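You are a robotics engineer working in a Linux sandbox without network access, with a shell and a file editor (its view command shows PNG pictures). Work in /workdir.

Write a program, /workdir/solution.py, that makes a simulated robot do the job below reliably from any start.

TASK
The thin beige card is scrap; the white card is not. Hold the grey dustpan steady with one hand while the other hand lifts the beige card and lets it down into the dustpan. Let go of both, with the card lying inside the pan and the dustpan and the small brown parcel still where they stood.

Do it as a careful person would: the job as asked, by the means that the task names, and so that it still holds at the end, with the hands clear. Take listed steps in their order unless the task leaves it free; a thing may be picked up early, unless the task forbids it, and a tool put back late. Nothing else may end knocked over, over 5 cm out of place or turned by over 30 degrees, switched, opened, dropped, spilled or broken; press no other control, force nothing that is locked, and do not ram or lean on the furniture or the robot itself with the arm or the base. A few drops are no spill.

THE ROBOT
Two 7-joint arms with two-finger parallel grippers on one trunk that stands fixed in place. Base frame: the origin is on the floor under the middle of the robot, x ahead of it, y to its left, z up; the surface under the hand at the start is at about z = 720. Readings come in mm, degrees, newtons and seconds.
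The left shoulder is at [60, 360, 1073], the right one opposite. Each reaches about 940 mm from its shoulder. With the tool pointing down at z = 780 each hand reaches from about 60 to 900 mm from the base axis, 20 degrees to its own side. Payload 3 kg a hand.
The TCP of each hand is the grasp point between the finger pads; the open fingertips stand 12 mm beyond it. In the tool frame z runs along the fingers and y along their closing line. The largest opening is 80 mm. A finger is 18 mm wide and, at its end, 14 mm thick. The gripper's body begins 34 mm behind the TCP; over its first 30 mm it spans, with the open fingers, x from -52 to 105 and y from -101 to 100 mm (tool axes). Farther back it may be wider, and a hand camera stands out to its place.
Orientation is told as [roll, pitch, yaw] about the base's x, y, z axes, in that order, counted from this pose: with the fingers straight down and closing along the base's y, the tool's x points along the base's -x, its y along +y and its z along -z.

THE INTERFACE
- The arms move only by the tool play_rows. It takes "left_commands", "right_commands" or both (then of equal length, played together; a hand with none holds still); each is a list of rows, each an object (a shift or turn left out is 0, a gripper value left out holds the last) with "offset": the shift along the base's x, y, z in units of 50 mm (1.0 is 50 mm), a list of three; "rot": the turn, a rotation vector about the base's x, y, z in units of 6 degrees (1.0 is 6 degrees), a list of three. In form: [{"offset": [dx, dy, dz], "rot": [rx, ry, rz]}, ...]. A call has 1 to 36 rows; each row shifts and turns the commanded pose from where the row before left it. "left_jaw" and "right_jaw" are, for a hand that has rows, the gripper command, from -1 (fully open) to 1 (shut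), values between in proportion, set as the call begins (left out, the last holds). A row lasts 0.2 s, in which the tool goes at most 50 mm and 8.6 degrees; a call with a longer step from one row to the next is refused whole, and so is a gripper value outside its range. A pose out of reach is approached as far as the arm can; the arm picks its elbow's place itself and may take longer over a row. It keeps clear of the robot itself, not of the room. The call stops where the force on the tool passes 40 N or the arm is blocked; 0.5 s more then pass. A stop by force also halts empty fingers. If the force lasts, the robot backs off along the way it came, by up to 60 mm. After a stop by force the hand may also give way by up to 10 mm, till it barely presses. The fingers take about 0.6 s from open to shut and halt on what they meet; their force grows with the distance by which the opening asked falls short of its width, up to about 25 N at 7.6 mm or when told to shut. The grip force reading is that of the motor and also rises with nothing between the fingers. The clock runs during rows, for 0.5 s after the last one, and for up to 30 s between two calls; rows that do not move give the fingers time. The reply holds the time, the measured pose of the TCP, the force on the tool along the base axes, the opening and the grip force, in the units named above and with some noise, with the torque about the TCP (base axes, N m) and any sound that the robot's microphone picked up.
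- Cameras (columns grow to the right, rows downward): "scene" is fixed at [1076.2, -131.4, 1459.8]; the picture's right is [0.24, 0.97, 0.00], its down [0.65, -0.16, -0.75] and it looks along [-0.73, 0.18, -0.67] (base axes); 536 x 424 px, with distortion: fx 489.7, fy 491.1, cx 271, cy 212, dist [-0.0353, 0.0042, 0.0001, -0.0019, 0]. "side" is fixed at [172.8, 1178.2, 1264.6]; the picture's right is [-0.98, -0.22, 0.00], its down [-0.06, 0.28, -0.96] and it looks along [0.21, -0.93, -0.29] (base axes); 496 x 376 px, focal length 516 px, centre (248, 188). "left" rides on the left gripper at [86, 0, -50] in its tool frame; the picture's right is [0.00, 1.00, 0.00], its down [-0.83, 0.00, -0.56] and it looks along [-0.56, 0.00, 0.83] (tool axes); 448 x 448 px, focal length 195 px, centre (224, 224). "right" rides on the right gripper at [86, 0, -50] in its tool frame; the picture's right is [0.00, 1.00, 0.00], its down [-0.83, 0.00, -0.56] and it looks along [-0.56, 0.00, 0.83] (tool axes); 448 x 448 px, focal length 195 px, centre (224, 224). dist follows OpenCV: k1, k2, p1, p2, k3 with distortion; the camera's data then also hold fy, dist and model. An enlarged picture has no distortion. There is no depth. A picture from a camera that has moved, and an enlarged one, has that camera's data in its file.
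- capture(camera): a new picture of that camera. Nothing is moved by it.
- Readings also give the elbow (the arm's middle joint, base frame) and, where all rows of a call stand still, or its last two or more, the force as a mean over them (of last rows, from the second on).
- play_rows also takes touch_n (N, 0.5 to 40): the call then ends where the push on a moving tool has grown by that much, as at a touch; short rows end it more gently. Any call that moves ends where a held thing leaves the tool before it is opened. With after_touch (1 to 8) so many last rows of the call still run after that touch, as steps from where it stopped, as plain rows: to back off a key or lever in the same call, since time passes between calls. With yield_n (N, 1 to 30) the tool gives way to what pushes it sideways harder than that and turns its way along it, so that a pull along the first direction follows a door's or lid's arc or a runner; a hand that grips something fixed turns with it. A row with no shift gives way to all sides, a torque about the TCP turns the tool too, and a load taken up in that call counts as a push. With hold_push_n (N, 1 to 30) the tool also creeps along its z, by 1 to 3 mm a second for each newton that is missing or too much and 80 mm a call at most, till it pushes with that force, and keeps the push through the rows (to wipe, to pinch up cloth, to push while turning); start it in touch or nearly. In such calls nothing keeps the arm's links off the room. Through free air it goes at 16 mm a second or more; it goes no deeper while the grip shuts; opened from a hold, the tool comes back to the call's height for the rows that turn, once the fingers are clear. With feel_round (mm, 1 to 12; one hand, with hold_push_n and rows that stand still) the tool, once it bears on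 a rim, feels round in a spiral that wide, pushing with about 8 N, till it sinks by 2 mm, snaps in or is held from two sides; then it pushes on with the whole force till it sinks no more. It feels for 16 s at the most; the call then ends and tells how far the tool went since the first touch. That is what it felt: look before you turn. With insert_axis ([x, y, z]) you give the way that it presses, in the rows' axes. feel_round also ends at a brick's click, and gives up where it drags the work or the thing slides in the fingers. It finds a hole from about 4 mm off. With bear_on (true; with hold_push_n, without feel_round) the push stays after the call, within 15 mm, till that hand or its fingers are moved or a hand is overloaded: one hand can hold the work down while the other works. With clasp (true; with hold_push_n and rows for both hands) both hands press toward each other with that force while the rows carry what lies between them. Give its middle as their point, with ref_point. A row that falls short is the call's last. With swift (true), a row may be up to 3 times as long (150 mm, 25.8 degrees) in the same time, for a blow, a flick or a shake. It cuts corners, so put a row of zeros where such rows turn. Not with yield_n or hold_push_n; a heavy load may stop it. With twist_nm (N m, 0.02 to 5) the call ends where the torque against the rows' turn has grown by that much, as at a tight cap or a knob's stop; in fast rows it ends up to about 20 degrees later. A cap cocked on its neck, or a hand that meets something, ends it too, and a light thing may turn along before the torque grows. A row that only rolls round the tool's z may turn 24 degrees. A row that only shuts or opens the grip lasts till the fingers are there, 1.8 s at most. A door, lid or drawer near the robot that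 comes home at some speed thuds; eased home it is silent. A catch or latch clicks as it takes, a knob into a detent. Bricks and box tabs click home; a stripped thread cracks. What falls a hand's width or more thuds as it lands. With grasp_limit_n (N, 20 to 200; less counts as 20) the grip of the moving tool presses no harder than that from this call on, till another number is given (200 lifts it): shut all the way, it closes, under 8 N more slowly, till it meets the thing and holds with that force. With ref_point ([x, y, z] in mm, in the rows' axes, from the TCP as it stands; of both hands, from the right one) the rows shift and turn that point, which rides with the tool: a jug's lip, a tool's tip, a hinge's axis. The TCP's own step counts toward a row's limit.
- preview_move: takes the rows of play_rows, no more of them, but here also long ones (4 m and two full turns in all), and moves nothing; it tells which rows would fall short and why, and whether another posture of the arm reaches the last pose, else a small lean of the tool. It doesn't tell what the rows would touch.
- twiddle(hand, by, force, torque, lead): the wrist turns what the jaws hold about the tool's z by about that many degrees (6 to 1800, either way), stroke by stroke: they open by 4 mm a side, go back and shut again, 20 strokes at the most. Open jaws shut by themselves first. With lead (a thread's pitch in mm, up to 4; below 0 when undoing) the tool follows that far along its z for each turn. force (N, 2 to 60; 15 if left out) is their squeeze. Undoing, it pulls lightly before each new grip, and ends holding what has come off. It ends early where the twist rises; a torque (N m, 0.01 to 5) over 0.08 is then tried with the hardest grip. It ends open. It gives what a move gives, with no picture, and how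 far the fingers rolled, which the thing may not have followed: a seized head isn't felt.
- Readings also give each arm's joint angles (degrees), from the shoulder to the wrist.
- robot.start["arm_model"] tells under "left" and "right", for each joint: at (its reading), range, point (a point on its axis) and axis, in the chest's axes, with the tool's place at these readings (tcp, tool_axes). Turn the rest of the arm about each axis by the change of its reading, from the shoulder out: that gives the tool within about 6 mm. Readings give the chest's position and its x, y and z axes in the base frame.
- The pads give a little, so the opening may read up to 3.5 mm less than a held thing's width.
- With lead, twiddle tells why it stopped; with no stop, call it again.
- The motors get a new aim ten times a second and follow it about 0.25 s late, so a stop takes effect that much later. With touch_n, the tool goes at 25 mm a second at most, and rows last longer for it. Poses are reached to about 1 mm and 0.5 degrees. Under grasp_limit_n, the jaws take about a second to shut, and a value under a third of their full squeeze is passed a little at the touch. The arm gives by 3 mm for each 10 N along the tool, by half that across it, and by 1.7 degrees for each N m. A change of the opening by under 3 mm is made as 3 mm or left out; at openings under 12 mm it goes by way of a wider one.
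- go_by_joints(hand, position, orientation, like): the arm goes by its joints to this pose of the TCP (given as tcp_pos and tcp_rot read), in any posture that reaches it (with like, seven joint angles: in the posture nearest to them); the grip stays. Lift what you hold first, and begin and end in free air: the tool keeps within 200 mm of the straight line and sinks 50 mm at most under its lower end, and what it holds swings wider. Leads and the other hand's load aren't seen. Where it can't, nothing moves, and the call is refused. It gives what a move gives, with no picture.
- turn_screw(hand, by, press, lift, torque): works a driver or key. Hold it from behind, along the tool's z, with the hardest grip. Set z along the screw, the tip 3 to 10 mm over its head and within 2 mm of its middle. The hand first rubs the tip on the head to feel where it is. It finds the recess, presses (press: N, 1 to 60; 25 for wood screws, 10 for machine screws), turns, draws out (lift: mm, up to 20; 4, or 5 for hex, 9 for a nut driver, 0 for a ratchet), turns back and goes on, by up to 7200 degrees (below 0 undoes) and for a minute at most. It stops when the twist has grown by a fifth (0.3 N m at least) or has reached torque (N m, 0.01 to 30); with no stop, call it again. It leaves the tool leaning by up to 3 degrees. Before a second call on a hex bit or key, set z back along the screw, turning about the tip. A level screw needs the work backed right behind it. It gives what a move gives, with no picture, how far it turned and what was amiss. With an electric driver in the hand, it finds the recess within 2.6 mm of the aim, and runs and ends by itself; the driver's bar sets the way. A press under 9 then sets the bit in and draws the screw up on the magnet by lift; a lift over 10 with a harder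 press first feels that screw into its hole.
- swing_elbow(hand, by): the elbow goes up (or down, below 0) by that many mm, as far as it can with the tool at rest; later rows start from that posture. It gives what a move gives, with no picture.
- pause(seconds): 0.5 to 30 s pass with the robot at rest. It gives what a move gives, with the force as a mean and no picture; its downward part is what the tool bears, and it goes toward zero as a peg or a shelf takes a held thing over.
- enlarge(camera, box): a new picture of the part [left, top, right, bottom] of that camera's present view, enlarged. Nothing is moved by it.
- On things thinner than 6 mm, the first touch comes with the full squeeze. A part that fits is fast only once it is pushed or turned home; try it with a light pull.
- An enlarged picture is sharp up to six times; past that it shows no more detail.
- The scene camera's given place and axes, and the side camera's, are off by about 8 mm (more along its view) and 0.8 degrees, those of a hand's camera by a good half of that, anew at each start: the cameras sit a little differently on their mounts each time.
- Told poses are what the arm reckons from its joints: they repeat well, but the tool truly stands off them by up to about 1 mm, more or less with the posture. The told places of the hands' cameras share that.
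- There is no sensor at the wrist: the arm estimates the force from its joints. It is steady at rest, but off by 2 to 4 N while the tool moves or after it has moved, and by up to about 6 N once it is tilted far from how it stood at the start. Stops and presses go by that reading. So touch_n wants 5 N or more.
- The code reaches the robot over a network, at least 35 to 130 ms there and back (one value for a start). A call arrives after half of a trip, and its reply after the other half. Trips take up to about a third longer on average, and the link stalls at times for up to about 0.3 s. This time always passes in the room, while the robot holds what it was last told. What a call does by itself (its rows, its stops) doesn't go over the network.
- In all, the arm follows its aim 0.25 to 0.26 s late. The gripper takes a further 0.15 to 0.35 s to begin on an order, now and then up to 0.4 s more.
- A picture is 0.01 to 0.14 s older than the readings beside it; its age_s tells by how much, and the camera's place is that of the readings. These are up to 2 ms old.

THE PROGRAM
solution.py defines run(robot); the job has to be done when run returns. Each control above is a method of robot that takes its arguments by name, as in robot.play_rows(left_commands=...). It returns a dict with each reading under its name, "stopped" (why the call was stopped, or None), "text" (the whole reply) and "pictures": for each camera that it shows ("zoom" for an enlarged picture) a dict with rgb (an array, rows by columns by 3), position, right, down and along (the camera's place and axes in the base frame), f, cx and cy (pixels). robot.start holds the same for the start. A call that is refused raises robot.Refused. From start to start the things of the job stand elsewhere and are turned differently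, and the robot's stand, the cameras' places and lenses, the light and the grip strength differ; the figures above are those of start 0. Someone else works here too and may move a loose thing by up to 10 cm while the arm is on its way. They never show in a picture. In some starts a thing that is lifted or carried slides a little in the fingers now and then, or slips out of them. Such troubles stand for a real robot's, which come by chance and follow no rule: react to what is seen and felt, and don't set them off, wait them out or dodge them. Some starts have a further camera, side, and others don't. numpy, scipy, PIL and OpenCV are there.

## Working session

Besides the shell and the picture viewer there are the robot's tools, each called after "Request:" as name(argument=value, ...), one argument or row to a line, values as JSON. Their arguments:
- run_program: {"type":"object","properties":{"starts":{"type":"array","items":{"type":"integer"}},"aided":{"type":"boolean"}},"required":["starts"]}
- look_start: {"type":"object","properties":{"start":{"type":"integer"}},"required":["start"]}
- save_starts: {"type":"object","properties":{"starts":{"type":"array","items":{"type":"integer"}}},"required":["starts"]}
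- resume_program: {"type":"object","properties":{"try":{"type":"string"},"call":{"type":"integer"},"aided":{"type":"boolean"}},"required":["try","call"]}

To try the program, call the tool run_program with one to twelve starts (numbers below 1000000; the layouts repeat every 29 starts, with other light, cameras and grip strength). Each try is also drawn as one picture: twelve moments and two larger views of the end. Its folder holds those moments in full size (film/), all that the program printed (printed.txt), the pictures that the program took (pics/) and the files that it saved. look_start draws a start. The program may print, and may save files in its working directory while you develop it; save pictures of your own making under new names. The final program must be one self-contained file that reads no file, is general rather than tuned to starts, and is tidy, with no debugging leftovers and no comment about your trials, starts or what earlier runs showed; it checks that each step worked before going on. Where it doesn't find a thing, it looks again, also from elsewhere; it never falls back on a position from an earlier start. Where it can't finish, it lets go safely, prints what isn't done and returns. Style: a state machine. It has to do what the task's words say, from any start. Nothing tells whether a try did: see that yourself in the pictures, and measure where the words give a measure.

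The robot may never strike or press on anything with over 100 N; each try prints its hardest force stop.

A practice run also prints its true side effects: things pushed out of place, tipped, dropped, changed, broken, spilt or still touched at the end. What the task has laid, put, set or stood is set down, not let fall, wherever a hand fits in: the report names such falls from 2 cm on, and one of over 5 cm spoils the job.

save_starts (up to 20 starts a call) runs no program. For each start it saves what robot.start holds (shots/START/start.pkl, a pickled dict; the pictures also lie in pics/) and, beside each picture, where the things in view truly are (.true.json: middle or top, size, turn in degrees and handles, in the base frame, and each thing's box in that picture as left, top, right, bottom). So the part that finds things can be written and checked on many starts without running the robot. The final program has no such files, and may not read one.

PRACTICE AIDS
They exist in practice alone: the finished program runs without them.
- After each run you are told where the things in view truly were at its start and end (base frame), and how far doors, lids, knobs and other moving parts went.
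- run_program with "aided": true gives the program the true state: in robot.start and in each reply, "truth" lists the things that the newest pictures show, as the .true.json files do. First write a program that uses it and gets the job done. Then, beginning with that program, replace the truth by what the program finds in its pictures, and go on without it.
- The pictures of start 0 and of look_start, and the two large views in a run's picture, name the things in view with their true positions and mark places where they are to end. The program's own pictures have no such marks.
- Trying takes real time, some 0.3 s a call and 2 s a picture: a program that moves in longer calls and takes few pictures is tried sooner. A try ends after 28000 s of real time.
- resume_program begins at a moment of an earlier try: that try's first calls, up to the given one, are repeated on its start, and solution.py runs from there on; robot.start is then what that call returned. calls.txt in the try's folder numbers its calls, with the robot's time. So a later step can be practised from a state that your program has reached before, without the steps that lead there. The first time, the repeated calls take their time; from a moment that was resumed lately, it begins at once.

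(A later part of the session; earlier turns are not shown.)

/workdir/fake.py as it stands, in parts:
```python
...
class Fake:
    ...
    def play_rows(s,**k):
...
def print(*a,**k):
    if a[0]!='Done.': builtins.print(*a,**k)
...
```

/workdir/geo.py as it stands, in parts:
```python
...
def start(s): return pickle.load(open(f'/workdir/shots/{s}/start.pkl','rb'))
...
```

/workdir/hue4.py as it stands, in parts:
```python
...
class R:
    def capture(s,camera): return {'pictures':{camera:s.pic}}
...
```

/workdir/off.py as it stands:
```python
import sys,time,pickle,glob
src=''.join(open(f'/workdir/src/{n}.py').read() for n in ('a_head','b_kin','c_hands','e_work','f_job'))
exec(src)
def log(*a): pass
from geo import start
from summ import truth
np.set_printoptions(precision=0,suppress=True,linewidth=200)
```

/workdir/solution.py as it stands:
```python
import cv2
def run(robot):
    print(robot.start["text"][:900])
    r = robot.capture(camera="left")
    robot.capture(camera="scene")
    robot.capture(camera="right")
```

Request:
resume_program(
  try="020_start221",
  call=47,
)

```text
start 221: the program ran to its end; ended at 82 s after 3 calls; force stops 0; side effects: box card is still touched; dustpan is still touched; picture: runs/021_start221/film.png
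truly, at the start (base frame, mm): dustpan middle [453.0, -165.0, 752.0], turned 83.0 degrees; contents card middle [450.0, 194.0, 820.0], turned -90.0 degrees; small parcel middle [500.0, 200.0, 770.0], turned -90.0 degrees; sponge middle [660.0, -60.0, 736.0]; red-ink marker pen middle [685.0, 248.0, 730.0], turned 168.0 degrees; marker cap middle [737.0, 237.0, 731.0], turned 168.0 degrees; polythene sleeve middle [710.0, 100.0, 720.0], its own corners [[612.0, 165.0, 720.0], [619.0, 25.0, 720.0], [809.0, 35.0, 720.0], [801.0, 175.0, 720.0]], 100% lying open
truly, at the end (base frame, mm): dustpan middle [453.0, -165.0, 752.0], turned 83.0 degrees; contents card middle [442.0, 86.0, 901.0], turned -72.0 degrees; small parcel middle [500.0, 200.0, 770.0], turned -90.0 degrees; third bench drawer middle [567.0, -199.0, 589.0], slid to 0.0 (shut 0.0, open 320.0); sponge middle [660.0, -60.0, 736.0]; polythene sleeve middle [710.0, 100.0, 720.0], its own corners [[612.0, 165.0, 720.0], [619.0, 25.0, 720.0], [809.0, 35.0, 720.0], [801.0, 175.0, 720.0]], 100% lying open; red-ink marker pen middle [685.0, 248.0, 730.0], turned 168.0 degrees; second bench drawer middle [566.0, 230.0, 589.0], slid to 0.0 (shut 0.0, open 320.0); marker cap middle [737.0, 237.0, 731.0], turned 168.0 degrees; contents card middle [710.0, 350.0, 720.0], turned -104.0 degrees
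truly, parts that move: third bench drawer slides from 0 (shut) to 320 (open) mm: 0 at the start, 0 to 0 on the way, 0 at the end; fourth bench drawer slides from 0 (shut) to 320 (open) mm: 0 at the start, 0 to 0 on the way, 0 at the end; second bench drawer slides from 0 (shut) to 320 (open) mm: 0 at the start, 0 to 0 on the way, 0 at the end
t: 82.1
left_tcp_pos: [412.1, 93.0, 908.8]
left_tcp_rot: [74.8, -0.1, -71.7]
left_force: [0.7, 3.0, -0.3]
left_moment: [0.09, 0.14, -0.35]
left_width: 0.2
left_grip_force: 43.5
left_joint angles: [42.2, 8.9, 17.2, 151.1, -97.2, 73.8, 68.8]
left_elbow: [137.8, 256.9, 1373.0]
right_tcp_pos: [435.9, -309.1, 771.4]
right_tcp_rot: [0.0, -0.1, 83.3]
right_force: [-0.2, 0.2, -1.4]
right_moment: [-0.16, -0.16, 0.1]
right_width: 22.0
right_grip_force: 16.6
right_joint angles: [10.8, 16.8, -1.8, 157.4, 5.5, 5.8, -79.7]
right_elbow: [228.1, -331.1, 1352.1]
left joints allow a turn about the tool's z of: [270.0, -50.0]
chest position: [-0.1, -0.1, 1073.1]
chest axes: [[1.0, 0.0, 0.0], [0.0, 1.0, 0.0], [0.0, 0.0, 1.0]]
```

Request:
resume_program(
  try="020_start221",
  call=49,
)

```text
start 221: the program ran to its end; ended at 91 s after 3 calls; force stops 0; side effects: box card is still touched; dustpan is still touched; picture: runs/022_start221/film.png
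truly, at the start (base frame, mm): dustpan middle [453.0, -165.0, 752.0], turned 83.0 degrees; contents card middle [450.0, 194.0, 820.0], turned -90.0 degrees; small parcel middle [500.0, 200.0, 770.0], turned -90.0 degrees; sponge middle [660.0, -60.0, 736.0]; red-ink marker pen middle [685.0, 248.0, 730.0], turned 168.0 degrees; marker cap middle [737.0, 237.0, 731.0], turned 168.0 degrees; polythene sleeve middle [710.0, 100.0, 720.0], its own corners [[612.0, 165.0, 720.0], [619.0, 25.0, 720.0], [809.0, 35.0, 720.0], [801.0, 175.0, 720.0]], 100% lying open
truly, at the end (base frame, mm): dustpan middle [453.0, -165.0, 752.0], turned 83.0 degrees; contents card middle [476.0, -136.0, 818.0], turned 173.0 degrees; sponge middle [660.0, -60.0, 736.0]; third bench drawer middle [567.0, -199.0, 589.0], slid to 0.0 (shut 0.0, open 320.0); small parcel middle [500.0, 200.0, 770.0], turned -90.0 degrees; polythene sleeve middle [710.0, 100.0, 720.0], its own corners [[612.0, 165.0, 720.0], [619.0, 25.0, 720.0], [809.0, 35.0, 720.0], [801.0, 175.0, 720.0]], 100% lying open; fourth bench drawer middle [567.0, -619.0, 589.0], slid to 0.0 (shut 0.0, open 320.0); red-ink marker pen middle [685.0, 248.0, 730.0], turned 168.0 degrees; second bench drawer middle [566.0, 230.0, 589.0], slid to 0.0 (shut 0.0, open 320.0)
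truly, parts that move: third bench drawer slides from 0 (shut) to 320 (open) mm: 0 at the start, 0 to 0 on the way, 0 at the end; second bench drawer slides from 0 (shut) to 320 (open) mm: 0 at the start, 0 to 0 on the way, 0 at the end; fourth bench drawer slides from 0 (shut) to 320 (open) mm: 0 at the start, 0 to 0 on the way, 0 at the end
t: 90.4
left_tcp_pos: [493.9, -128.6, 843.2]
left_tcp_rot: [20.2, -0.1, 173.3]
left_force: [2.9, 1.9, -0.4]
left_moment: [-0.16, 0.36, -0.21]
left_width: 0.2
left_grip_force: 43.5
left_joint angles: [-2.4, 48.8, 49.7, 111.2, -38.3, 27.8, -120.6]
left_elbow: [334.8, 308.9, 1241.0]
right_tcp_pos: [435.9, -309.0, 771.4]
right_tcp_rot: [-0.1, -0.1, 83.3]
right_force: [-0.2, 0.0, -1.1]
right_moment: [-0.14, -0.1, 0.22]
right_width: 22.0
right_grip_force: 16.6
right_joint angles: [10.7, 16.8, -1.7, 157.4, 5.6, 5.8, -79.7]
right_elbow: [228.1, -331.1, 1352.1]
left joints allow a turn about the tool's z of: [100.0, -290.0]
chest position: [-0.1, -0.1, 1073.1]
chest axes: [[1.0, 0.0, 0.0], [0.0, 1.0, 0.0], [0.0, 0.0, 1.0]]
```

Request:
resume_program(
  try="020_start221",
  call=52,
)

```text
start 221: the program ran to its end; ended at 98 s after 3 calls; force stops 0; side effects: box card is still touched; dustpan is still touched; picture: runs/023_start221/film.png
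truly, at the start (base frame, mm): dustpan middle [453.0, -165.0, 752.0], turned 83.0 degrees; contents card middle [450.0, 194.0, 820.0], turned -90.0 degrees; small parcel middle [500.0, 200.0, 770.0], turned -90.0 degrees; sponge middle [660.0, -60.0, 736.0]; red-ink marker pen middle [685.0, 248.0, 730.0], turned 168.0 degrees; marker cap middle [737.0, 237.0, 731.0], turned 168.0 degrees; polythene sleeve middle [710.0, 100.0, 720.0], its own corners [[612.0, 165.0, 720.0], [619.0, 25.0, 720.0], [809.0, 35.0, 720.0], [801.0, 175.0, 720.0]], 100% lying open
truly, at the end (base frame, mm): dustpan middle [453.0, -165.0, 752.0], turned 83.0 degrees; contents card middle [486.0, -142.0, 806.0], turned 179.0 degrees; sponge middle [660.0, -60.0, 736.0]; third bench drawer middle [567.0, -199.0, 589.0], slid to 0.0 (shut 0.0, open 320.0); small parcel middle [500.0, 200.0, 770.0], turned -90.0 degrees; polythene sleeve middle [710.0, 100.0, 720.0], its own corners [[612.0, 165.0, 720.0], [619.0, 25.0, 720.0], [809.0, 35.0, 720.0], [801.0, 175.0, 720.0]], 100% lying open; fourth bench drawer middle [567.0, -619.0, 589.0], slid to 0.0 (shut 0.0, open 320.0); red-ink marker pen middle [685.0, 248.0, 730.0], turned 168.0 degrees; second bench drawer middle [566.0, 230.0, 589.0], slid to 0.0 (shut 0.0, open 320.0)
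truly, parts that move: third bench drawer slides from 0 (shut) to 320 (open) mm: 0 at the start, 0 to 0 on the way, 0 at the end; second bench drawer slides from 0 (shut) to 320 (open) mm: 0 at the start, 0 to 0 on the way, 0 at the end; fourth bench drawer slides from 0 (shut) to 320 (open) mm: 0 at the start, 0 to 0 on the way, 0 at the end
t: 97.8
left_tcp_pos: [493.9, -128.4, 845.2]
left_tcp_rot: [20.0, 0.4, 173.5]
left_force: [1.0, 0.9, -0.1]
left_moment: [-0.05, 0.08, -0.33]
left_width: 0.0
left_grip_force: 43.3
left_joint angles: [-2.2, 48.2, 49.4, 111.5, -38.6, 27.5, -120.0]
left_elbow: [332.8, 307.9, 1244.0]
right_tcp_pos: [435.8, -309.1, 771.4]
right_tcp_rot: [0.0, -0.1, 83.3]
right_force: [0.1, -0.9, -0.9]
right_moment: [-0.07, 0.13, 0.09]
right_width: 22.0
right_grip_force: 16.6
right_joint angles: [10.8, 16.8, -1.7, 157.4, 5.6, 5.8, -79.7]
right_elbow: [228.1, -331.1, 1352.1]
left joints allow a turn about the tool's z of: [100.0, -290.0]
chest position: [-0.2, -0.1, 1073.1]
chest axes: [[1.0, 0.0, 0.0001], [0.0, 1.0, 0.0], [-0.0001, 0.0, 1.0]]
```

```bash
cd /workdir && cp final_a.py solution.py && ls runs/023_start221/pics | tail; python3 -c "
import cv2,numpy as np,glob
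ims=[cv2.imread(sorted(glob.glob(f'runs/{n}_start221/pics/*_left.png'))[-1]) for n in ('021','022','023')]
cv2.imwrite('viz/m162.png',np.hstack(ims))"
```

```text
070_left.json
070_left.png
071_scene.json
071_scene.png
072_right.json
072_right.png
```

View /workdir/viz/m162.png

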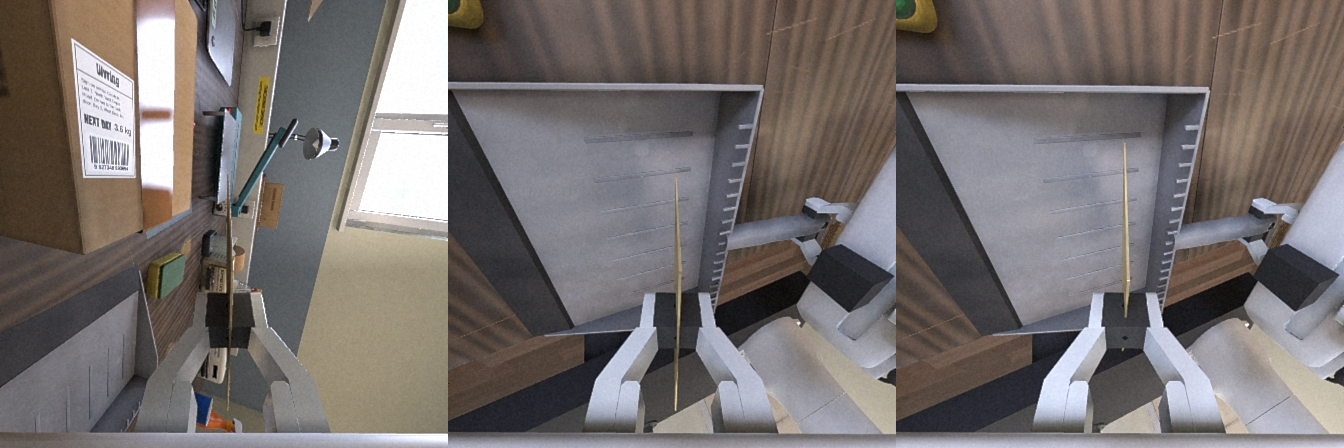

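```bash
cd /workdir && grep -h "^down" runs/01[2-9]*/log.txt | awk '{print $0}' | sed 's/  */ /g' | tr '\n' ';' | cut -c1-1200; echo; cat > probe.py <<'EOF'
import numpy as np
from scipy.spatial.transform import Rotation
DOWN=np.diag([-1.,1,-1])
def show(robot,tag,r=None):
    c=robot.capture(camera="left")
    R=Rotation.from_euler('xyz',c['left_tcp_rot'],degrees=True).as_matrix()@DOWN
    for t in c['truth']['things'] if isinstance(c['truth'],dict) else c['truth']:
        if t['name']=='contents card' and t['centre'][1]<250:
            print(tag,c['t'],((np.array(t['centre'])-c['left_tcp_pos'])@R).round(1),t.get('yaw'),t.get('tilt'),t.get('foot_top_z'),c['left_width'],c['left_grip_force'],r and r['stopped'])
def run(robot):
    print(robot.start.get('stopped'))
    show(robot,'start')
    r=robot.pause(seconds=0.5); show(robot,'pause',r)
    r=robot.play_rows(left_commands=[{"offset":[0,0,0]}]*6,left_jaw=1); show(robot,'grip',r)
    r=robot.pause(seconds=2); show(robot,'pause',r)
    r=robot.play_rows(left_commands=[{"offset":[0,0,0.1]}]*6); show(robot,'up',r)
    r=robot.play_rows(left_commands=[{"offset":[0,0,-0.1]}]*6); show(robot,'down',r)
EOF
cp probe.py solution.py
```

```text
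down None;down None;down None;down None;down None;down None;down None;down None;down None;down stopped in row 7 (left hand): the force on the tool changed by as much as was asked; the commanded pose now lies on the row's line, as far along as the tool got;down [-0.5 -0. -0.2] 19.2 16.1;down [0.1 0.4 0.3] 38.8 30.9;down [ 0.5 0.8 -0.2] 38.8 19.3;down [ 0.3 -0.5 0. ] 29.6 20.4;down [ 0.3 -0.4 0.3] 35.0 27.8;down [ 0.5 -0.3 0.4] 40.3 28.8;down [0.7 0.2 0. ] 24.2 18.7;down [ 0. -0.4 -0.5] 25.3 19.5;down [-0.4 -0.3 -1.5] 32.3 25.0;down [-0.1 -0.7 0.8] 23.9 19.4;
```

Request:
resume_program(
  try="020_start221",
  call=49,
  aided=true,
)

```text
start 221: the program crashed; ended at 90 s after 1 calls; force stops 0; side effects: box card is still touched; dustpan is still touched; picture: runs/024_start221/film.png
truly, at the start (base frame, mm): dustpan middle [453.0, -165.0, 752.0], turned 83.0 degrees; contents card middle [450.0, 194.0, 820.0], turned -90.0 degrees; small parcel middle [500.0, 200.0, 770.0], turned -90.0 degrees; sponge middle [660.0, -60.0, 736.0]; red-ink marker pen middle [685.0, 248.0, 730.0], turned 168.0 degrees; marker cap middle [737.0, 237.0, 731.0], turned 168.0 degrees; polythene sleeve middle [710.0, 100.0, 720.0], its own corners [[612.0, 165.0, 720.0], [619.0, 25.0, 720.0], [809.0, 35.0, 720.0], [801.0, 175.0, 720.0]], 100% lying open
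truly, at the end (base frame, mm): dustpan middle [453.0, -165.0, 752.0], turned 83.0 degrees; contents card middle [476.0, -136.0, 818.0], turned 173.0 degrees; sponge middle [660.0, -60.0, 736.0]; third bench drawer middle [567.0, -199.0, 589.0], slid to 0.0 (shut 0.0, open 320.0); small parcel middle [500.0, 200.0, 770.0], turned -90.0 degrees; polythene sleeve middle [710.0, 100.0, 720.0], its own corners [[612.0, 165.0, 720.0], [619.0, 25.0, 720.0], [809.0, 35.0, 720.0], [801.0, 175.0, 720.0]], 100% lying open; fourth bench drawer middle [567.0, -619.0, 589.0], slid to 0.0 (shut 0.0, open 320.0); red-ink marker pen middle [685.0, 248.0, 730.0], turned 168.0 degrees; second bench drawer middle [566.0, 230.0, 589.0], slid to 0.0 (shut 0.0, open 320.0)
truly, parts that move: third bench drawer slides from 0 (shut) to 320 (open) mm: 0 at the start, 0 to 0 on the way, 0 at the end; second bench drawer slides from 0 (shut) to 320 (open) mm: 0 at the start, 0 to 0 on the way, 0 at the end; fourth bench drawer slides from 0 (shut) to 320 (open) mm: 0 at the start, 0 to 0 on the way, 0 at the end
None
Traceback (most recent call last):
  File "solution.py", line 12, in run
    show(robot,'start')
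    ~~~~^^^^^^^^^^^^^^^
  File "solution.py", line 6, in show
    R=Rotation.from_euler('xyz',c['left_tcp_rot'],degrees=True).as_matrix()@DOWN
                                ~^^^^^^^^^^^^^^^^
KeyError: 'left_tcp_rot'
```

Request:
resume_program(
  try="020_start208",
  call=51,
  aided=true,
)

```text
start 208: the program crashed; ended at 100 s after 1 calls; force stops 0; side effects: dustpan is still touched; picture: runs/025_start208/film.png
truly, at the start (base frame, mm): dustpan middle [384.0, -327.0, 752.0], turned 73.0 degrees; contents card middle [350.0, 194.0, 820.0], turned -90.0 degrees; small parcel middle [400.0, 200.0, 770.0], turned -90.0 degrees; sponge middle [560.0, -60.0, 736.0]; cushion machine switch middle [845.0, -470.0, 844.0], turned to -10.0 degrees (shut -10.0, open 10.0); polythene sleeve middle [610.0, 100.0, 720.0], its own corners [[511.0, 165.0, 720.0], [519.0, 25.0, 720.0], [709.0, 35.0, 720.0], [701.0, 175.0, 720.0]], 100% lying open; start button middle [845.0, -610.0, 843.0], slid to -0.0 (shut 0.0, open 3.0)
truly, at the end (base frame, mm): dustpan middle [383.0, -327.0, 752.0], turned 73.0 degrees; contents card middle [405.0, -285.0, 724.0], turned 172.0 degrees; sponge middle [560.0, -60.0, 736.0]
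truly, parts that move: cushion machine switch turns from -10 (shut) to 10 (open) degrees: -10 at the start, -10 to -10 on the way, -10 at the end; start button slides from 0 (shut) to 3 (open) mm: -0 at the start, -0 to -0 on the way, -0 at the end
stopped in row 1 (left hand): the held thing left the tool; the commanded pose is now the measured one
Traceback (most recent call last):
  File "solution.py", line 12, in run
    show(robot,'start')
    ~~~~^^^^^^^^^^^^^^^
  File "solution.py", line 6, in show
    R=Rotation.from_euler('xyz',c['left_tcp_rot'],degrees=True).as_matrix()@DOWN
                                ~^^^^^^^^^^^^^^^^
KeyError: 'left_tcp_rot'
```

```bash
cd /workdir && cat > probe.py <<'EOF'
import numpy as np
from scipy.spatial.transform import Rotation
DOWN=np.diag([-1.,1,-1])
def show(robot,tag,r):
    c=robot.capture(camera="left")
    R=Rotation.from_euler('xyz',r['left_tcp_rot'],degrees=True).as_matrix()@DOWN
    s=''
    for t in c['truth']['things'] if isinstance(c['truth'],dict) else c['truth']:
        if t['name']=='contents card' and t['centre'][1]<250:
            s=(((np.array(t['centre'])-r['left_tcp_pos'])@R).round(1).tolist(),t.get('yaw'),t.get('tilt'),t.get('foot_top_z'))
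    print(tag,r['t'],s,r['left_width'],r['left_grip_force'],r['stopped'])
def run(robot):
    show(robot,'start',robot.start)
    S=[{"offset":[0,0,0]}]*6
    for i in range(3): show(robot,'pause',robot.pause(seconds=1))
    show(robot,'grip',robot.play_rows(left_commands=S,left_jaw=1))
    show(robot,'pause',robot.pause(seconds=2))
    show(robot,'up',robot.play_rows(left_commands=[{"offset":[0,0,0.1]}]*6))
    show(robot,'down',robot.play_rows(left_commands=[{"offset":[0,0,-0.1]}]*6))
    show(robot,'open',robot.play_rows(left_commands=S,left_jaw=0))
    for i in range(3): show(robot,'grip',robot.play_rows(left_commands=S,left_jaw=1))
EOF
cp probe.py solution.py
```

```text
(no output)
```

Request:
resume_program(
  try="020_start208",
  call=49,
  aided=true,
)

```text
start 208: the program ran to its end; ended at 121 s after 23 calls; force stops 0; side effects: dustpan is still touched; picture: runs/026_start208/film.png
truly, at the start (base frame, mm): dustpan middle [384.0, -327.0, 752.0], turned 73.0 degrees; contents card middle [350.0, 194.0, 820.0], turned -90.0 degrees; small parcel middle [400.0, 200.0, 770.0], turned -90.0 degrees; sponge middle [560.0, -60.0, 736.0]; cushion machine switch middle [845.0, -470.0, 844.0], turned to -10.0 degrees (shut -10.0, open 10.0); polythene sleeve middle [610.0, 100.0, 720.0], its own corners [[511.0, 165.0, 720.0], [519.0, 25.0, 720.0], [709.0, 35.0, 720.0], [701.0, 175.0, 720.0]], 100% lying open; start button middle [845.0, -610.0, 843.0], slid to -0.0 (shut 0.0, open 3.0)
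truly, at the end (base frame, mm): dustpan middle [383.0, -327.0, 752.0], turned 73.0 degrees; contents card middle [405.0, -285.0, 724.0], turned 172.0 degrees; sponge middle [560.0, -60.0, 736.0]
truly, parts that move: cushion machine switch turns from -10 (shut) to 10 (open) degrees: -10 at the start, -10 to -10 on the way, -10 at the end; start button slides from 0 (shut) to 3 (open) mm: -0 at the start, -0 to -0 on the way, -0 at the end
start 99.7 ([-7.2, -1.1, 61.8], 170.0, 72, [732.0, 839.0]) 0.7 0.1 None
pause 101.5 ([10.9, -43.0, 111.6], 172.0, 0, [723.0, 725.0]) 0.0 34.0 None
pause 103.2 ([10.9, -43.0, 111.6], 172.0, 0, [723.0, 725.0]) 0.0 34.1 None
pause 104.9 ([10.9, -43.0, 111.6], 172.0, 0, [723.0, 725.0]) 0.0 34.1 None
grip 105.5 ([10.9, -43.0, 111.6], 172.0, 0, [723.0, 725.0]) 0.0 34.5 stopped in row 1 (left hand): the held thing left the tool; the commanded pose is now the measured one
pause 108.3 ([10.9, -43.0, 111.6], 172.0, 0, [723.0, 725.0]) 0.0 34.3 None
up 110.2 ([11.1, -53.1, 139.4], 172.0, 0, [723.0, 725.0]) 0.0 33.8 None
down 112.1 ([10.5, -42.9, 111.5], 172.0, 0, [723.0, 725.0]) 0.0 34.0 None
open 114.7 ([10.8, -42.7, 111.1], 172.0, 0, [723.0, 725.0]) 39.9 0.0 None
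grip 117.0 ([10.9, -42.8, 111.4], 172.0, 0, [723.0, 725.0]) 0.0 33.3 None
grip 119.0 ([10.9, -42.8, 111.4], 172.0, 0, [723.0, 725.0]) 0.0 34.4 None
grip 120.9 ([10.9, -42.8, 111.4], 172.0, 0, [723.0, 725.0]) 0.0 34.2 None
```

Request:
resume_program(
  try="020_start221",
  call=49,
  aided=true,
)

```text
start 221: the program ran to its end; ended at 112 s after 23 calls; force stops 0; side effects: dustpan is still touched; picture: runs/027_start221/film.png
truly, at the start (base frame, mm): dustpan middle [453.0, -165.0, 752.0], turned 83.0 degrees; contents card middle [450.0, 194.0, 820.0], turned -90.0 degrees; small parcel middle [500.0, 200.0, 770.0], turned -90.0 degrees; sponge middle [660.0, -60.0, 736.0]; red-ink marker pen middle [685.0, 248.0, 730.0], turned 168.0 degrees; marker cap middle [737.0, 237.0, 731.0], turned 168.0 degrees; polythene sleeve middle [710.0, 100.0, 720.0], its own corners [[612.0, 165.0, 720.0], [619.0, 25.0, 720.0], [809.0, 35.0, 720.0], [801.0, 175.0, 720.0]], 100% lying open
truly, at the end (base frame, mm): dustpan middle [453.0, -165.0, 752.0], turned 83.0 degrees; contents card middle [475.0, -168.0, 724.0], turned 174.0 degrees; sponge middle [660.0, -60.0, 736.0]; third bench drawer middle [567.0, -199.0, 589.0], slid to 0.0 (shut 0.0, open 320.0); small parcel middle [500.0, 200.0, 770.0], turned -90.0 degrees; polythene sleeve middle [710.0, 100.0, 720.0], its own corners [[612.0, 165.0, 720.0], [619.0, 25.0, 720.0], [809.0, 35.0, 720.0], [801.0, 175.0, 720.0]], 100% lying open; fourth bench drawer middle [567.0, -619.0, 589.0], slid to 0.0 (shut 0.0, open 320.0); red-ink marker pen middle [685.0, 248.0, 730.0], turned 168.0 degrees; second bench drawer middle [566.0, 230.0, 589.0], slid to 0.0 (shut 0.0, open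 320.0)
truly, parts that move: third bench drawer slides from 0 (shut) to 320 (open) mm: 0 at the start, 0 to 0 on the way, 0 at the end; second bench drawer slides from 0 (shut) to 320 (open) mm: 0 at the start, 0 to 0 on the way, 0 at the end; fourth bench drawer slides from 0 (shut) to 320 (open) mm: 0 at the start, 0 to 0 on the way, 0 at the end
start 90.4 ([-16.9, 0.1, 26.9], 173.0, 70, [782.0, 854.0]) 0.2 43.5 None
pause 92.0 ([-16.7, -0.3, 27.5], 173.0, 70, [782.0, 854.0]) 0.2 43.1 None
pause 93.6 ([-16.7, -0.3, 27.5], 173.0, 70, [782.0, 854.0]) 0.2 43.1 None
pause 95.2 ([-16.7, -0.3, 27.5], 173.0, 70, [782.0, 854.0]) 0.2 43.0 None
grip 97.1 ([-16.7, -0.3, 27.5], 173.0, 70, [782.0, 854.0]) 0.2 42.7 None
pause 99.8 ([-16.7, -0.3, 27.5], 173.0, 70, [782.0, 854.0]) 0.2 43.2 None
up 101.6 ([-16.6, 0.5, 27.0], 173.0, 70, [813.0, 885.0]) 0.2 43.1 None
down 103.5 ([-16.6, 0.2, 27.6], 173.0, 70, [782.0, 854.0]) 0.2 43.1 None
open 105.7 ([-14.5, -1.9, 126.8], 174.0, 180, [723.0, 724.0]) 40.3 0.1 None
grip 108.1 ([-14.5, -1.9, 126.8], 174.0, 180, [723.0, 724.0]) 0.0 31.1 None
grip 109.9 ([-14.5, -1.9, 126.8], 174.0, 180, [723.0, 724.0]) 0.0 31.5 None
grip 111.7 ([-14.5, -1.9, 126.8], 174.0, 180, [723.0, 724.0]) 0.0 31.8 None
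```

```bash
cd /workdir && sed -n 5,12p runs/020_start208/calls.txt; cat > solution.py <<'EOF'
def run(robot):
    S=[{"offset":[0,0,0]}]*6
    def p(tag,r): print(tag,r['t'],r['left_width'],r['left_grip_force'],r['stopped'])
    p('start',robot.start)
    for i in range(5): p('shut',robot.play_rows(left_commands=S,left_jaw=1))
    p('pause',robot.pause(seconds=2))
    for j in (-1,0.7,-1):
        p('open',robot.play_rows(left_commands=S,left_jaw=j))
        for i in range(3): p('shut',robot.play_rows(left_commands=S,left_jaw=1))
    p('turn',robot.play_rows(left_commands=[{"rot":[1,0,0]}]*8))
    p('shut',robot.play_rows(left_commands=S,left_jaw=1))
    p('open',robot.play_rows(left_commands=S,left_jaw=-1))
    for i in range(3): p('shut',robot.play_rows(left_commands=S,left_jaw=1))
EOF
```

```text
5 7.3 s play_rows
6 7.4 s capture
7 11.0 s play_rows
8 12.8 s play_rows
9 15.2 s play_rows
10 16.5 s go_by_joints
11 17.3 s play_rows
12 17.4 s capture
```

Request:
resume_program(
  try="020_start208",
  call=6,
)

```text
start 208: the program ran to its end; ended at 59 s after 24 calls; force stops 0; side effects: none; picture: runs/028_start208/film.png
truly, at the start (base frame, mm): dustpan middle [384.0, -327.0, 752.0], turned 73.0 degrees; contents card middle [350.0, 194.0, 820.0], turned -90.0 degrees; small parcel middle [400.0, 200.0, 770.0], turned -90.0 degrees; sponge middle [560.0, -60.0, 736.0]; cushion machine switch middle [845.0, -470.0, 844.0], turned to -10.0 degrees (shut -10.0, open 10.0); polythene sleeve middle [610.0, 100.0, 720.0], its own corners [[511.0, 165.0, 720.0], [519.0, 25.0, 720.0], [709.0, 35.0, 720.0], [701.0, 175.0, 720.0]], 100% lying open; start button middle [845.0, -610.0, 843.0], slid to -0.0 (shut 0.0, open 3.0)
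truly, at the end (base frame, mm): dustpan middle [384.0, -327.0, 752.0], turned 73.0 degrees; contents card middle [350.0, 194.0, 820.0], turned -90.0 degrees; small parcel middle [400.0, 200.0, 770.0], turned -90.0 degrees; red-ink marker pen middle [585.0, 248.0, 730.0], turned 168.0 degrees; marker cap middle [637.0, 237.0, 731.0], turned 168.0 degrees; contents card middle [610.0, 350.0, 720.0], turned -104.0 degrees; polythene sleeve middle [610.0, 100.0, 720.0], its own corners [[511.0, 165.0, 720.0], [519.0, 25.0, 720.0], [709.0, 35.0, 720.0], [701.0, 175.0, 720.0]], 100% lying open; cushion machine switch middle [845.0, -470.0, 844.0], turned to -10.0 degrees (shut -10.0, open 10.0); ink pad middle [575.0, 490.0, 726.0], turned -90.0 degrees; start button middle [845.0, -610.0, 843.0], slid to -0.0 (shut 0.0, open 3.0)
truly, parts that move: cushion machine switch turns from -10 (shut) to 10 (open) degrees: -10 at the start, -10 to -10 on the way, -10 at the end; start button slides from 0 (shut) to 3 (open) mm: -0 at the start, -0 to -0 on the way, -0 at the end
start 7.4 80.1 0.1 None
shut 10.1 0.0 28.3 None
shut 11.9 0.0 28.4 None
shut 13.7 0.0 28.9 None
shut 15.5 0.0 28.9 None
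shut 17.3 0.0 28.1 None
pause 19.9 0.0 28.0 None
open 22.3 79.8 0.0 None
shut 25.4 0.0 33.6 None
shut 27.2 0.0 33.9 None
shut 29.0 0.0 34.5 None
open 31.2 11.9 0.0 None
shut 33.4 0.0 34.1 None
shut 35.2 0.0 33.8 None
shut 37.0 0.0 33.7 None
open 39.6 80.1 0.0 None
shut 42.5 0.0 33.4 None
shut 44.3 0.0 34.0 None
shut 46.1 0.0 33.7 None
turn 48.3 0.0 34.5 None
shut 50.1 0.0 33.8 None
open 52.5 79.4 0.0 None
shut 54.9 0.0 26.3 None
shut 56.8 0.0 26.7 None
shut 58.6 0.0 26.2 None
```

```bash
cd /workdir && cp final_a.py solution.py && python3 -c "
import cv2,numpy as np,glob
def P(n,k): return sorted(glob.glob(f'runs/{n}_start*/pics/*_left.png'))[k]
ps=[P('021',-1),P('022',-1),P('023',-1),P('027',-5),P('027',-1),P('026',-11),P('026',-1)]
ims=[cv2.resize(cv2.imread(p)[130:440,190:262],None,fx=2.6,fy=2.6,interpolation=cv2.INTER_CUBIC) for p in ps]
cv2.imwrite('viz/m162.png',np.hstack(ims))"
```

```text
(no output)
```

View /workdir/viz/m162.png

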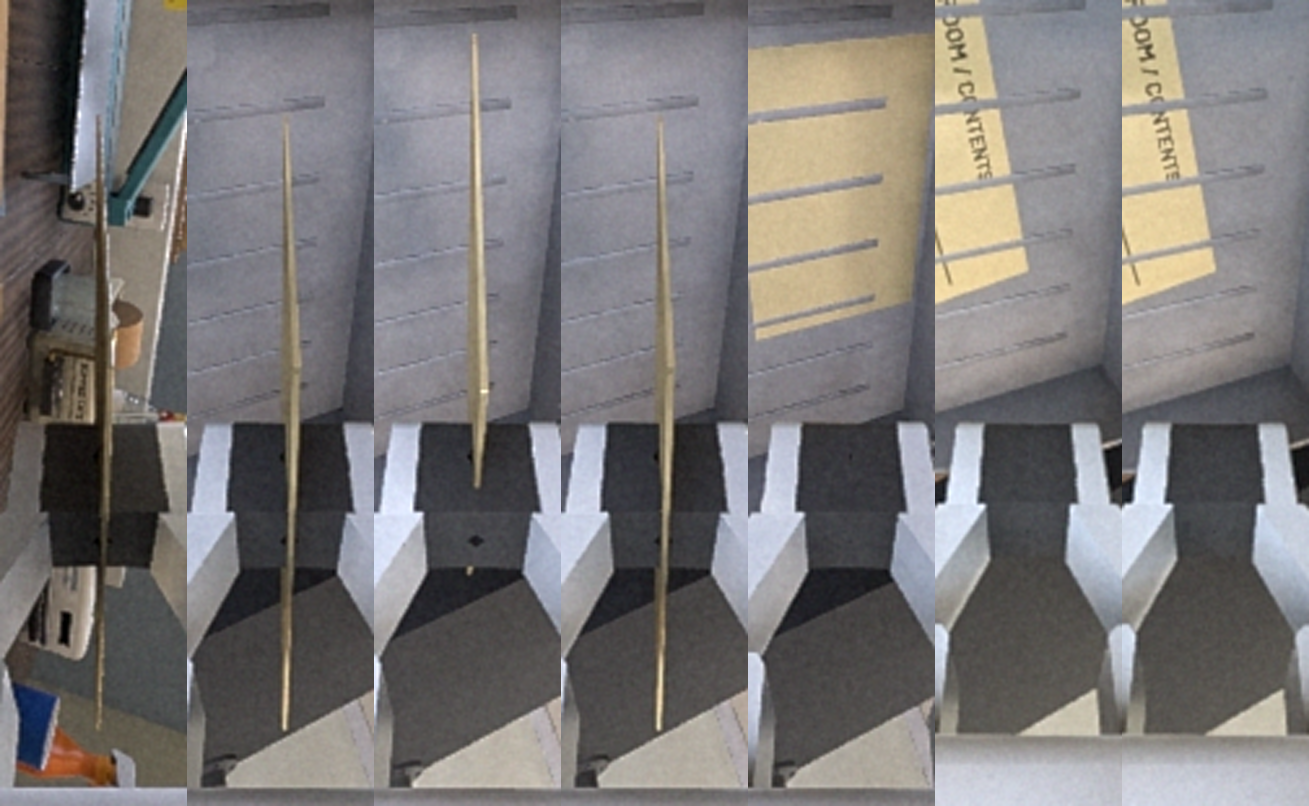

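```bash
cd /workdir && cat fake.py
```

```text
"""Offline dry run of the job's planning on a kinematic stand-in for the robot."""
exec(open('/workdir/off.py').read())
class Refused(Exception): pass
class Fake:
    Refused=Refused
    def __init__(s,n,move=None):
        s.start=start(n); s.arms={h:Arm(s.start,h) for h in('left','right')}
        s.q={h:np.array(s.start[h+'_joint angles'],float)[None] for h in s.arms}
        s.w={'left':80.,'right':80.}; s.t=0; s.held=None; s.move=move; s.mingap=1e9; s.odd=[0,0]
        T=truth(n); g=lambda nm:[t for t in T if t['name']==nm and (nm!='contents card' or t['centre'][2]>800)][0]
        p=g('dustpan'); b=g('small parcel') if any(t['name']=='small parcel' for t in T) else {'centre':np.array(g('contents card')['centre'])+[50,6,0]}; c={'centre':np.array(b['centre'])+[-50,-6,0]}
        s.pan=np.array([*p['centre'][:2],720,p['yaw']],float); s.parcel=np.array([*b['centre'][:2],720,0.]); s.card=np.array([*c['centre'][:2],820.5,0.])
        if move is not None: s.card=s.parcel+[move[0],move[1],100.5,move[2]]
        s.pose={h:[a[0] for a in s.arms[h].forward(s.q[h])[:2]] for h in s.arms}
        s.start=dict(s.start); s.start.update(s.reply())
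    def reply(s):
        r={'t':s.t,'stopped':None,'text':''}
        for h in s.arms:
            p,R=[a[0] for a in s.arms[h].forward(s.q[h])[:2]]
            f=0.
            if h=='left' and 30<s.w[h]<34: f=max(0,821-(p+12*R[:,2])[2]+9*abs(R[2,0]))*3
            r.update({h+'_tcp_pos':p,h+'_tcp_rot':Rotation.from_matrix(R@DOWN).as_euler('xyz',degrees=True),h+'_force':[0,0,f],h+'_width':s.w[h] if h=='left' or s.w[h]>1 else (22 if p[2]>755 else 3),h+'_grip_force':(30 if s.held is not None and h=='left' else 20)*(s.w[h]<1),h+'_joint angles':s.q[h][0]})
        return r
    def preview_move(s,**k): return {'text':'every row is in reach'}
    def go_by_joints(s,hand,position,orientation,like):
        s.q[hand]=np.array(like)[None]; s.pose[hand]=[np.array(position),turn('xyz',orientation)@DOWN]; s.t+=4
        if hand=='left' and s.held is not None: return s.play_rows(left_commands=[STILL])
        return s.reply()
    def play_rows(s,**k):
        for h in s.arms:
            if h+'_jaw' in k:
                s.w[h]=(1-k[h+'_jaw'])*40
                if h=='left':
                    p,R=s.pose[h]
                    if s.w[h]<1 and np.linalg.norm(p-s.card[:3])<90: s.held=(R.T@(s.card[:3]-p),R.T@turn('z',s.card[3]))
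                    elif s.w[h]>1: 
                        if s.held is not None and s.card[2]<800: s.card[2]=723.5; s.card[:3]-=25*R[:,2]*[1,1,0]/np.linalg.norm(R[:2,2])
                        elif s.held is not None: s.card[2]=820.5
                        s.held=None
            for row in k.get(h+'_commands',[]):
                p,R=s.pose[h]; d=np.array(row['offset'])*50
                if h=='left' and s.reply()['left_force'][2]>1: s.card[:2]+=d[:2]*.8
                s.pose[h]=[p+d,Rotation.from_rotvec(np.array(row.get('rot',[0,0,0]))*6.,degrees=True).as_matrix()@R]
                for _ in range(2): s.q[h],m=s.arms[h].follow(s.q[h],s.pose[h][0][None],s.pose[h][1][None])
                s.t+=.2; s.odd=np.maximum(s.odd,[abs(s.q[a][0,[0,2]]).max() for a in s.arms])
                s.mingap=min(s.mingap,ball_gap(*[np.concatenate(s.arms[a].balls(s.q[a]),1) for a in s.arms])[0])
                if h=='left' and s.held is not None:
                    p,R=s.pose[h]; A=R@s.held[1]; s.card=np.array([*(p+R@s.held[0]),np.degrees(np.arctan2(-A[0,1],A[1,1]))])
        s.t+=.5
        return s.reply()
class T_:
    def __init__(s,name=None,place=None): s.name,s.place=name,place
PAN,PARCEL,CARD=T_('pan'),T_('parcel'),T_('card')
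class Eyes:
    def __init__(s,robot): s.r=robot
    def survey(s,hand,lookouts):
        for _ in zip(range(2),lookouts): pass
        return [t.place for t in s.look(hand)]
    def look(s,hand):
        if hand=='right': return [T_(place=s.r.pan.copy())]
        return [T_(place=s.r.parcel.copy()),T_(place=s.r.card.copy())] if s.r.card[2]>800 else None
    def find(s,hand,thing,near): return s.r.pan.copy() if thing is PAN else s.r.card.copy()
    def still_sees(s,*a): return True
LOG=[]
import builtins
def print(*a,**k):
    if a[0]!='Done.': builtins.print(*a,**k)
def log(*a): LOG.append(a)
def dry(n,move=None,verbose=False):
    LOG.clear(); r=Fake(n,move); t=time.process_time(); err=''
    j=Job(r)
    try: j.run()
    except Trouble as e: err='FAIL '+str(e)
    st=''.join(a[1][0] for a in LOG if a[0]=='STATE'); err+=' '.join(j.faults)
    ways=[a for a in LOG if a[0]=='way']
    rq=[a[5] for a in ways if a[1]=='right']
    hold=[a for a in LOG if a[0]=='hold'][-1]
    print(n,'pan',r.pan[[0,1,3]],'parcel',r.parcel[:2],st,'costs',[int(a[3]) for a in ways if a[3]>6],'hold',hold[1][:2],int(hold[2][0]),int(hold[2][1][1]*57.3),[int(a[1]) for a in LOG if a[0]=='crowding'],rq[2] if len(rq)>2 else '',[int(H) for H in r.odd],'J%d'%sum(a[0]=='  by joints' for a in LOG),[a[1][0]+str(int(a[7])) for a in ways if a[7]<80],[(a[1][:2],int(a[2])) for a in LOG if a[0]=='lay'],'gap %.0f cpu %.0f'%(r.mingap,time.process_time()-t),err,flush=True)
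    if verbose:
        for a in LOG: print(*a)
if __name__=='__main__':
    for n in map(int,sys.argv[1:]): dry(n)
```

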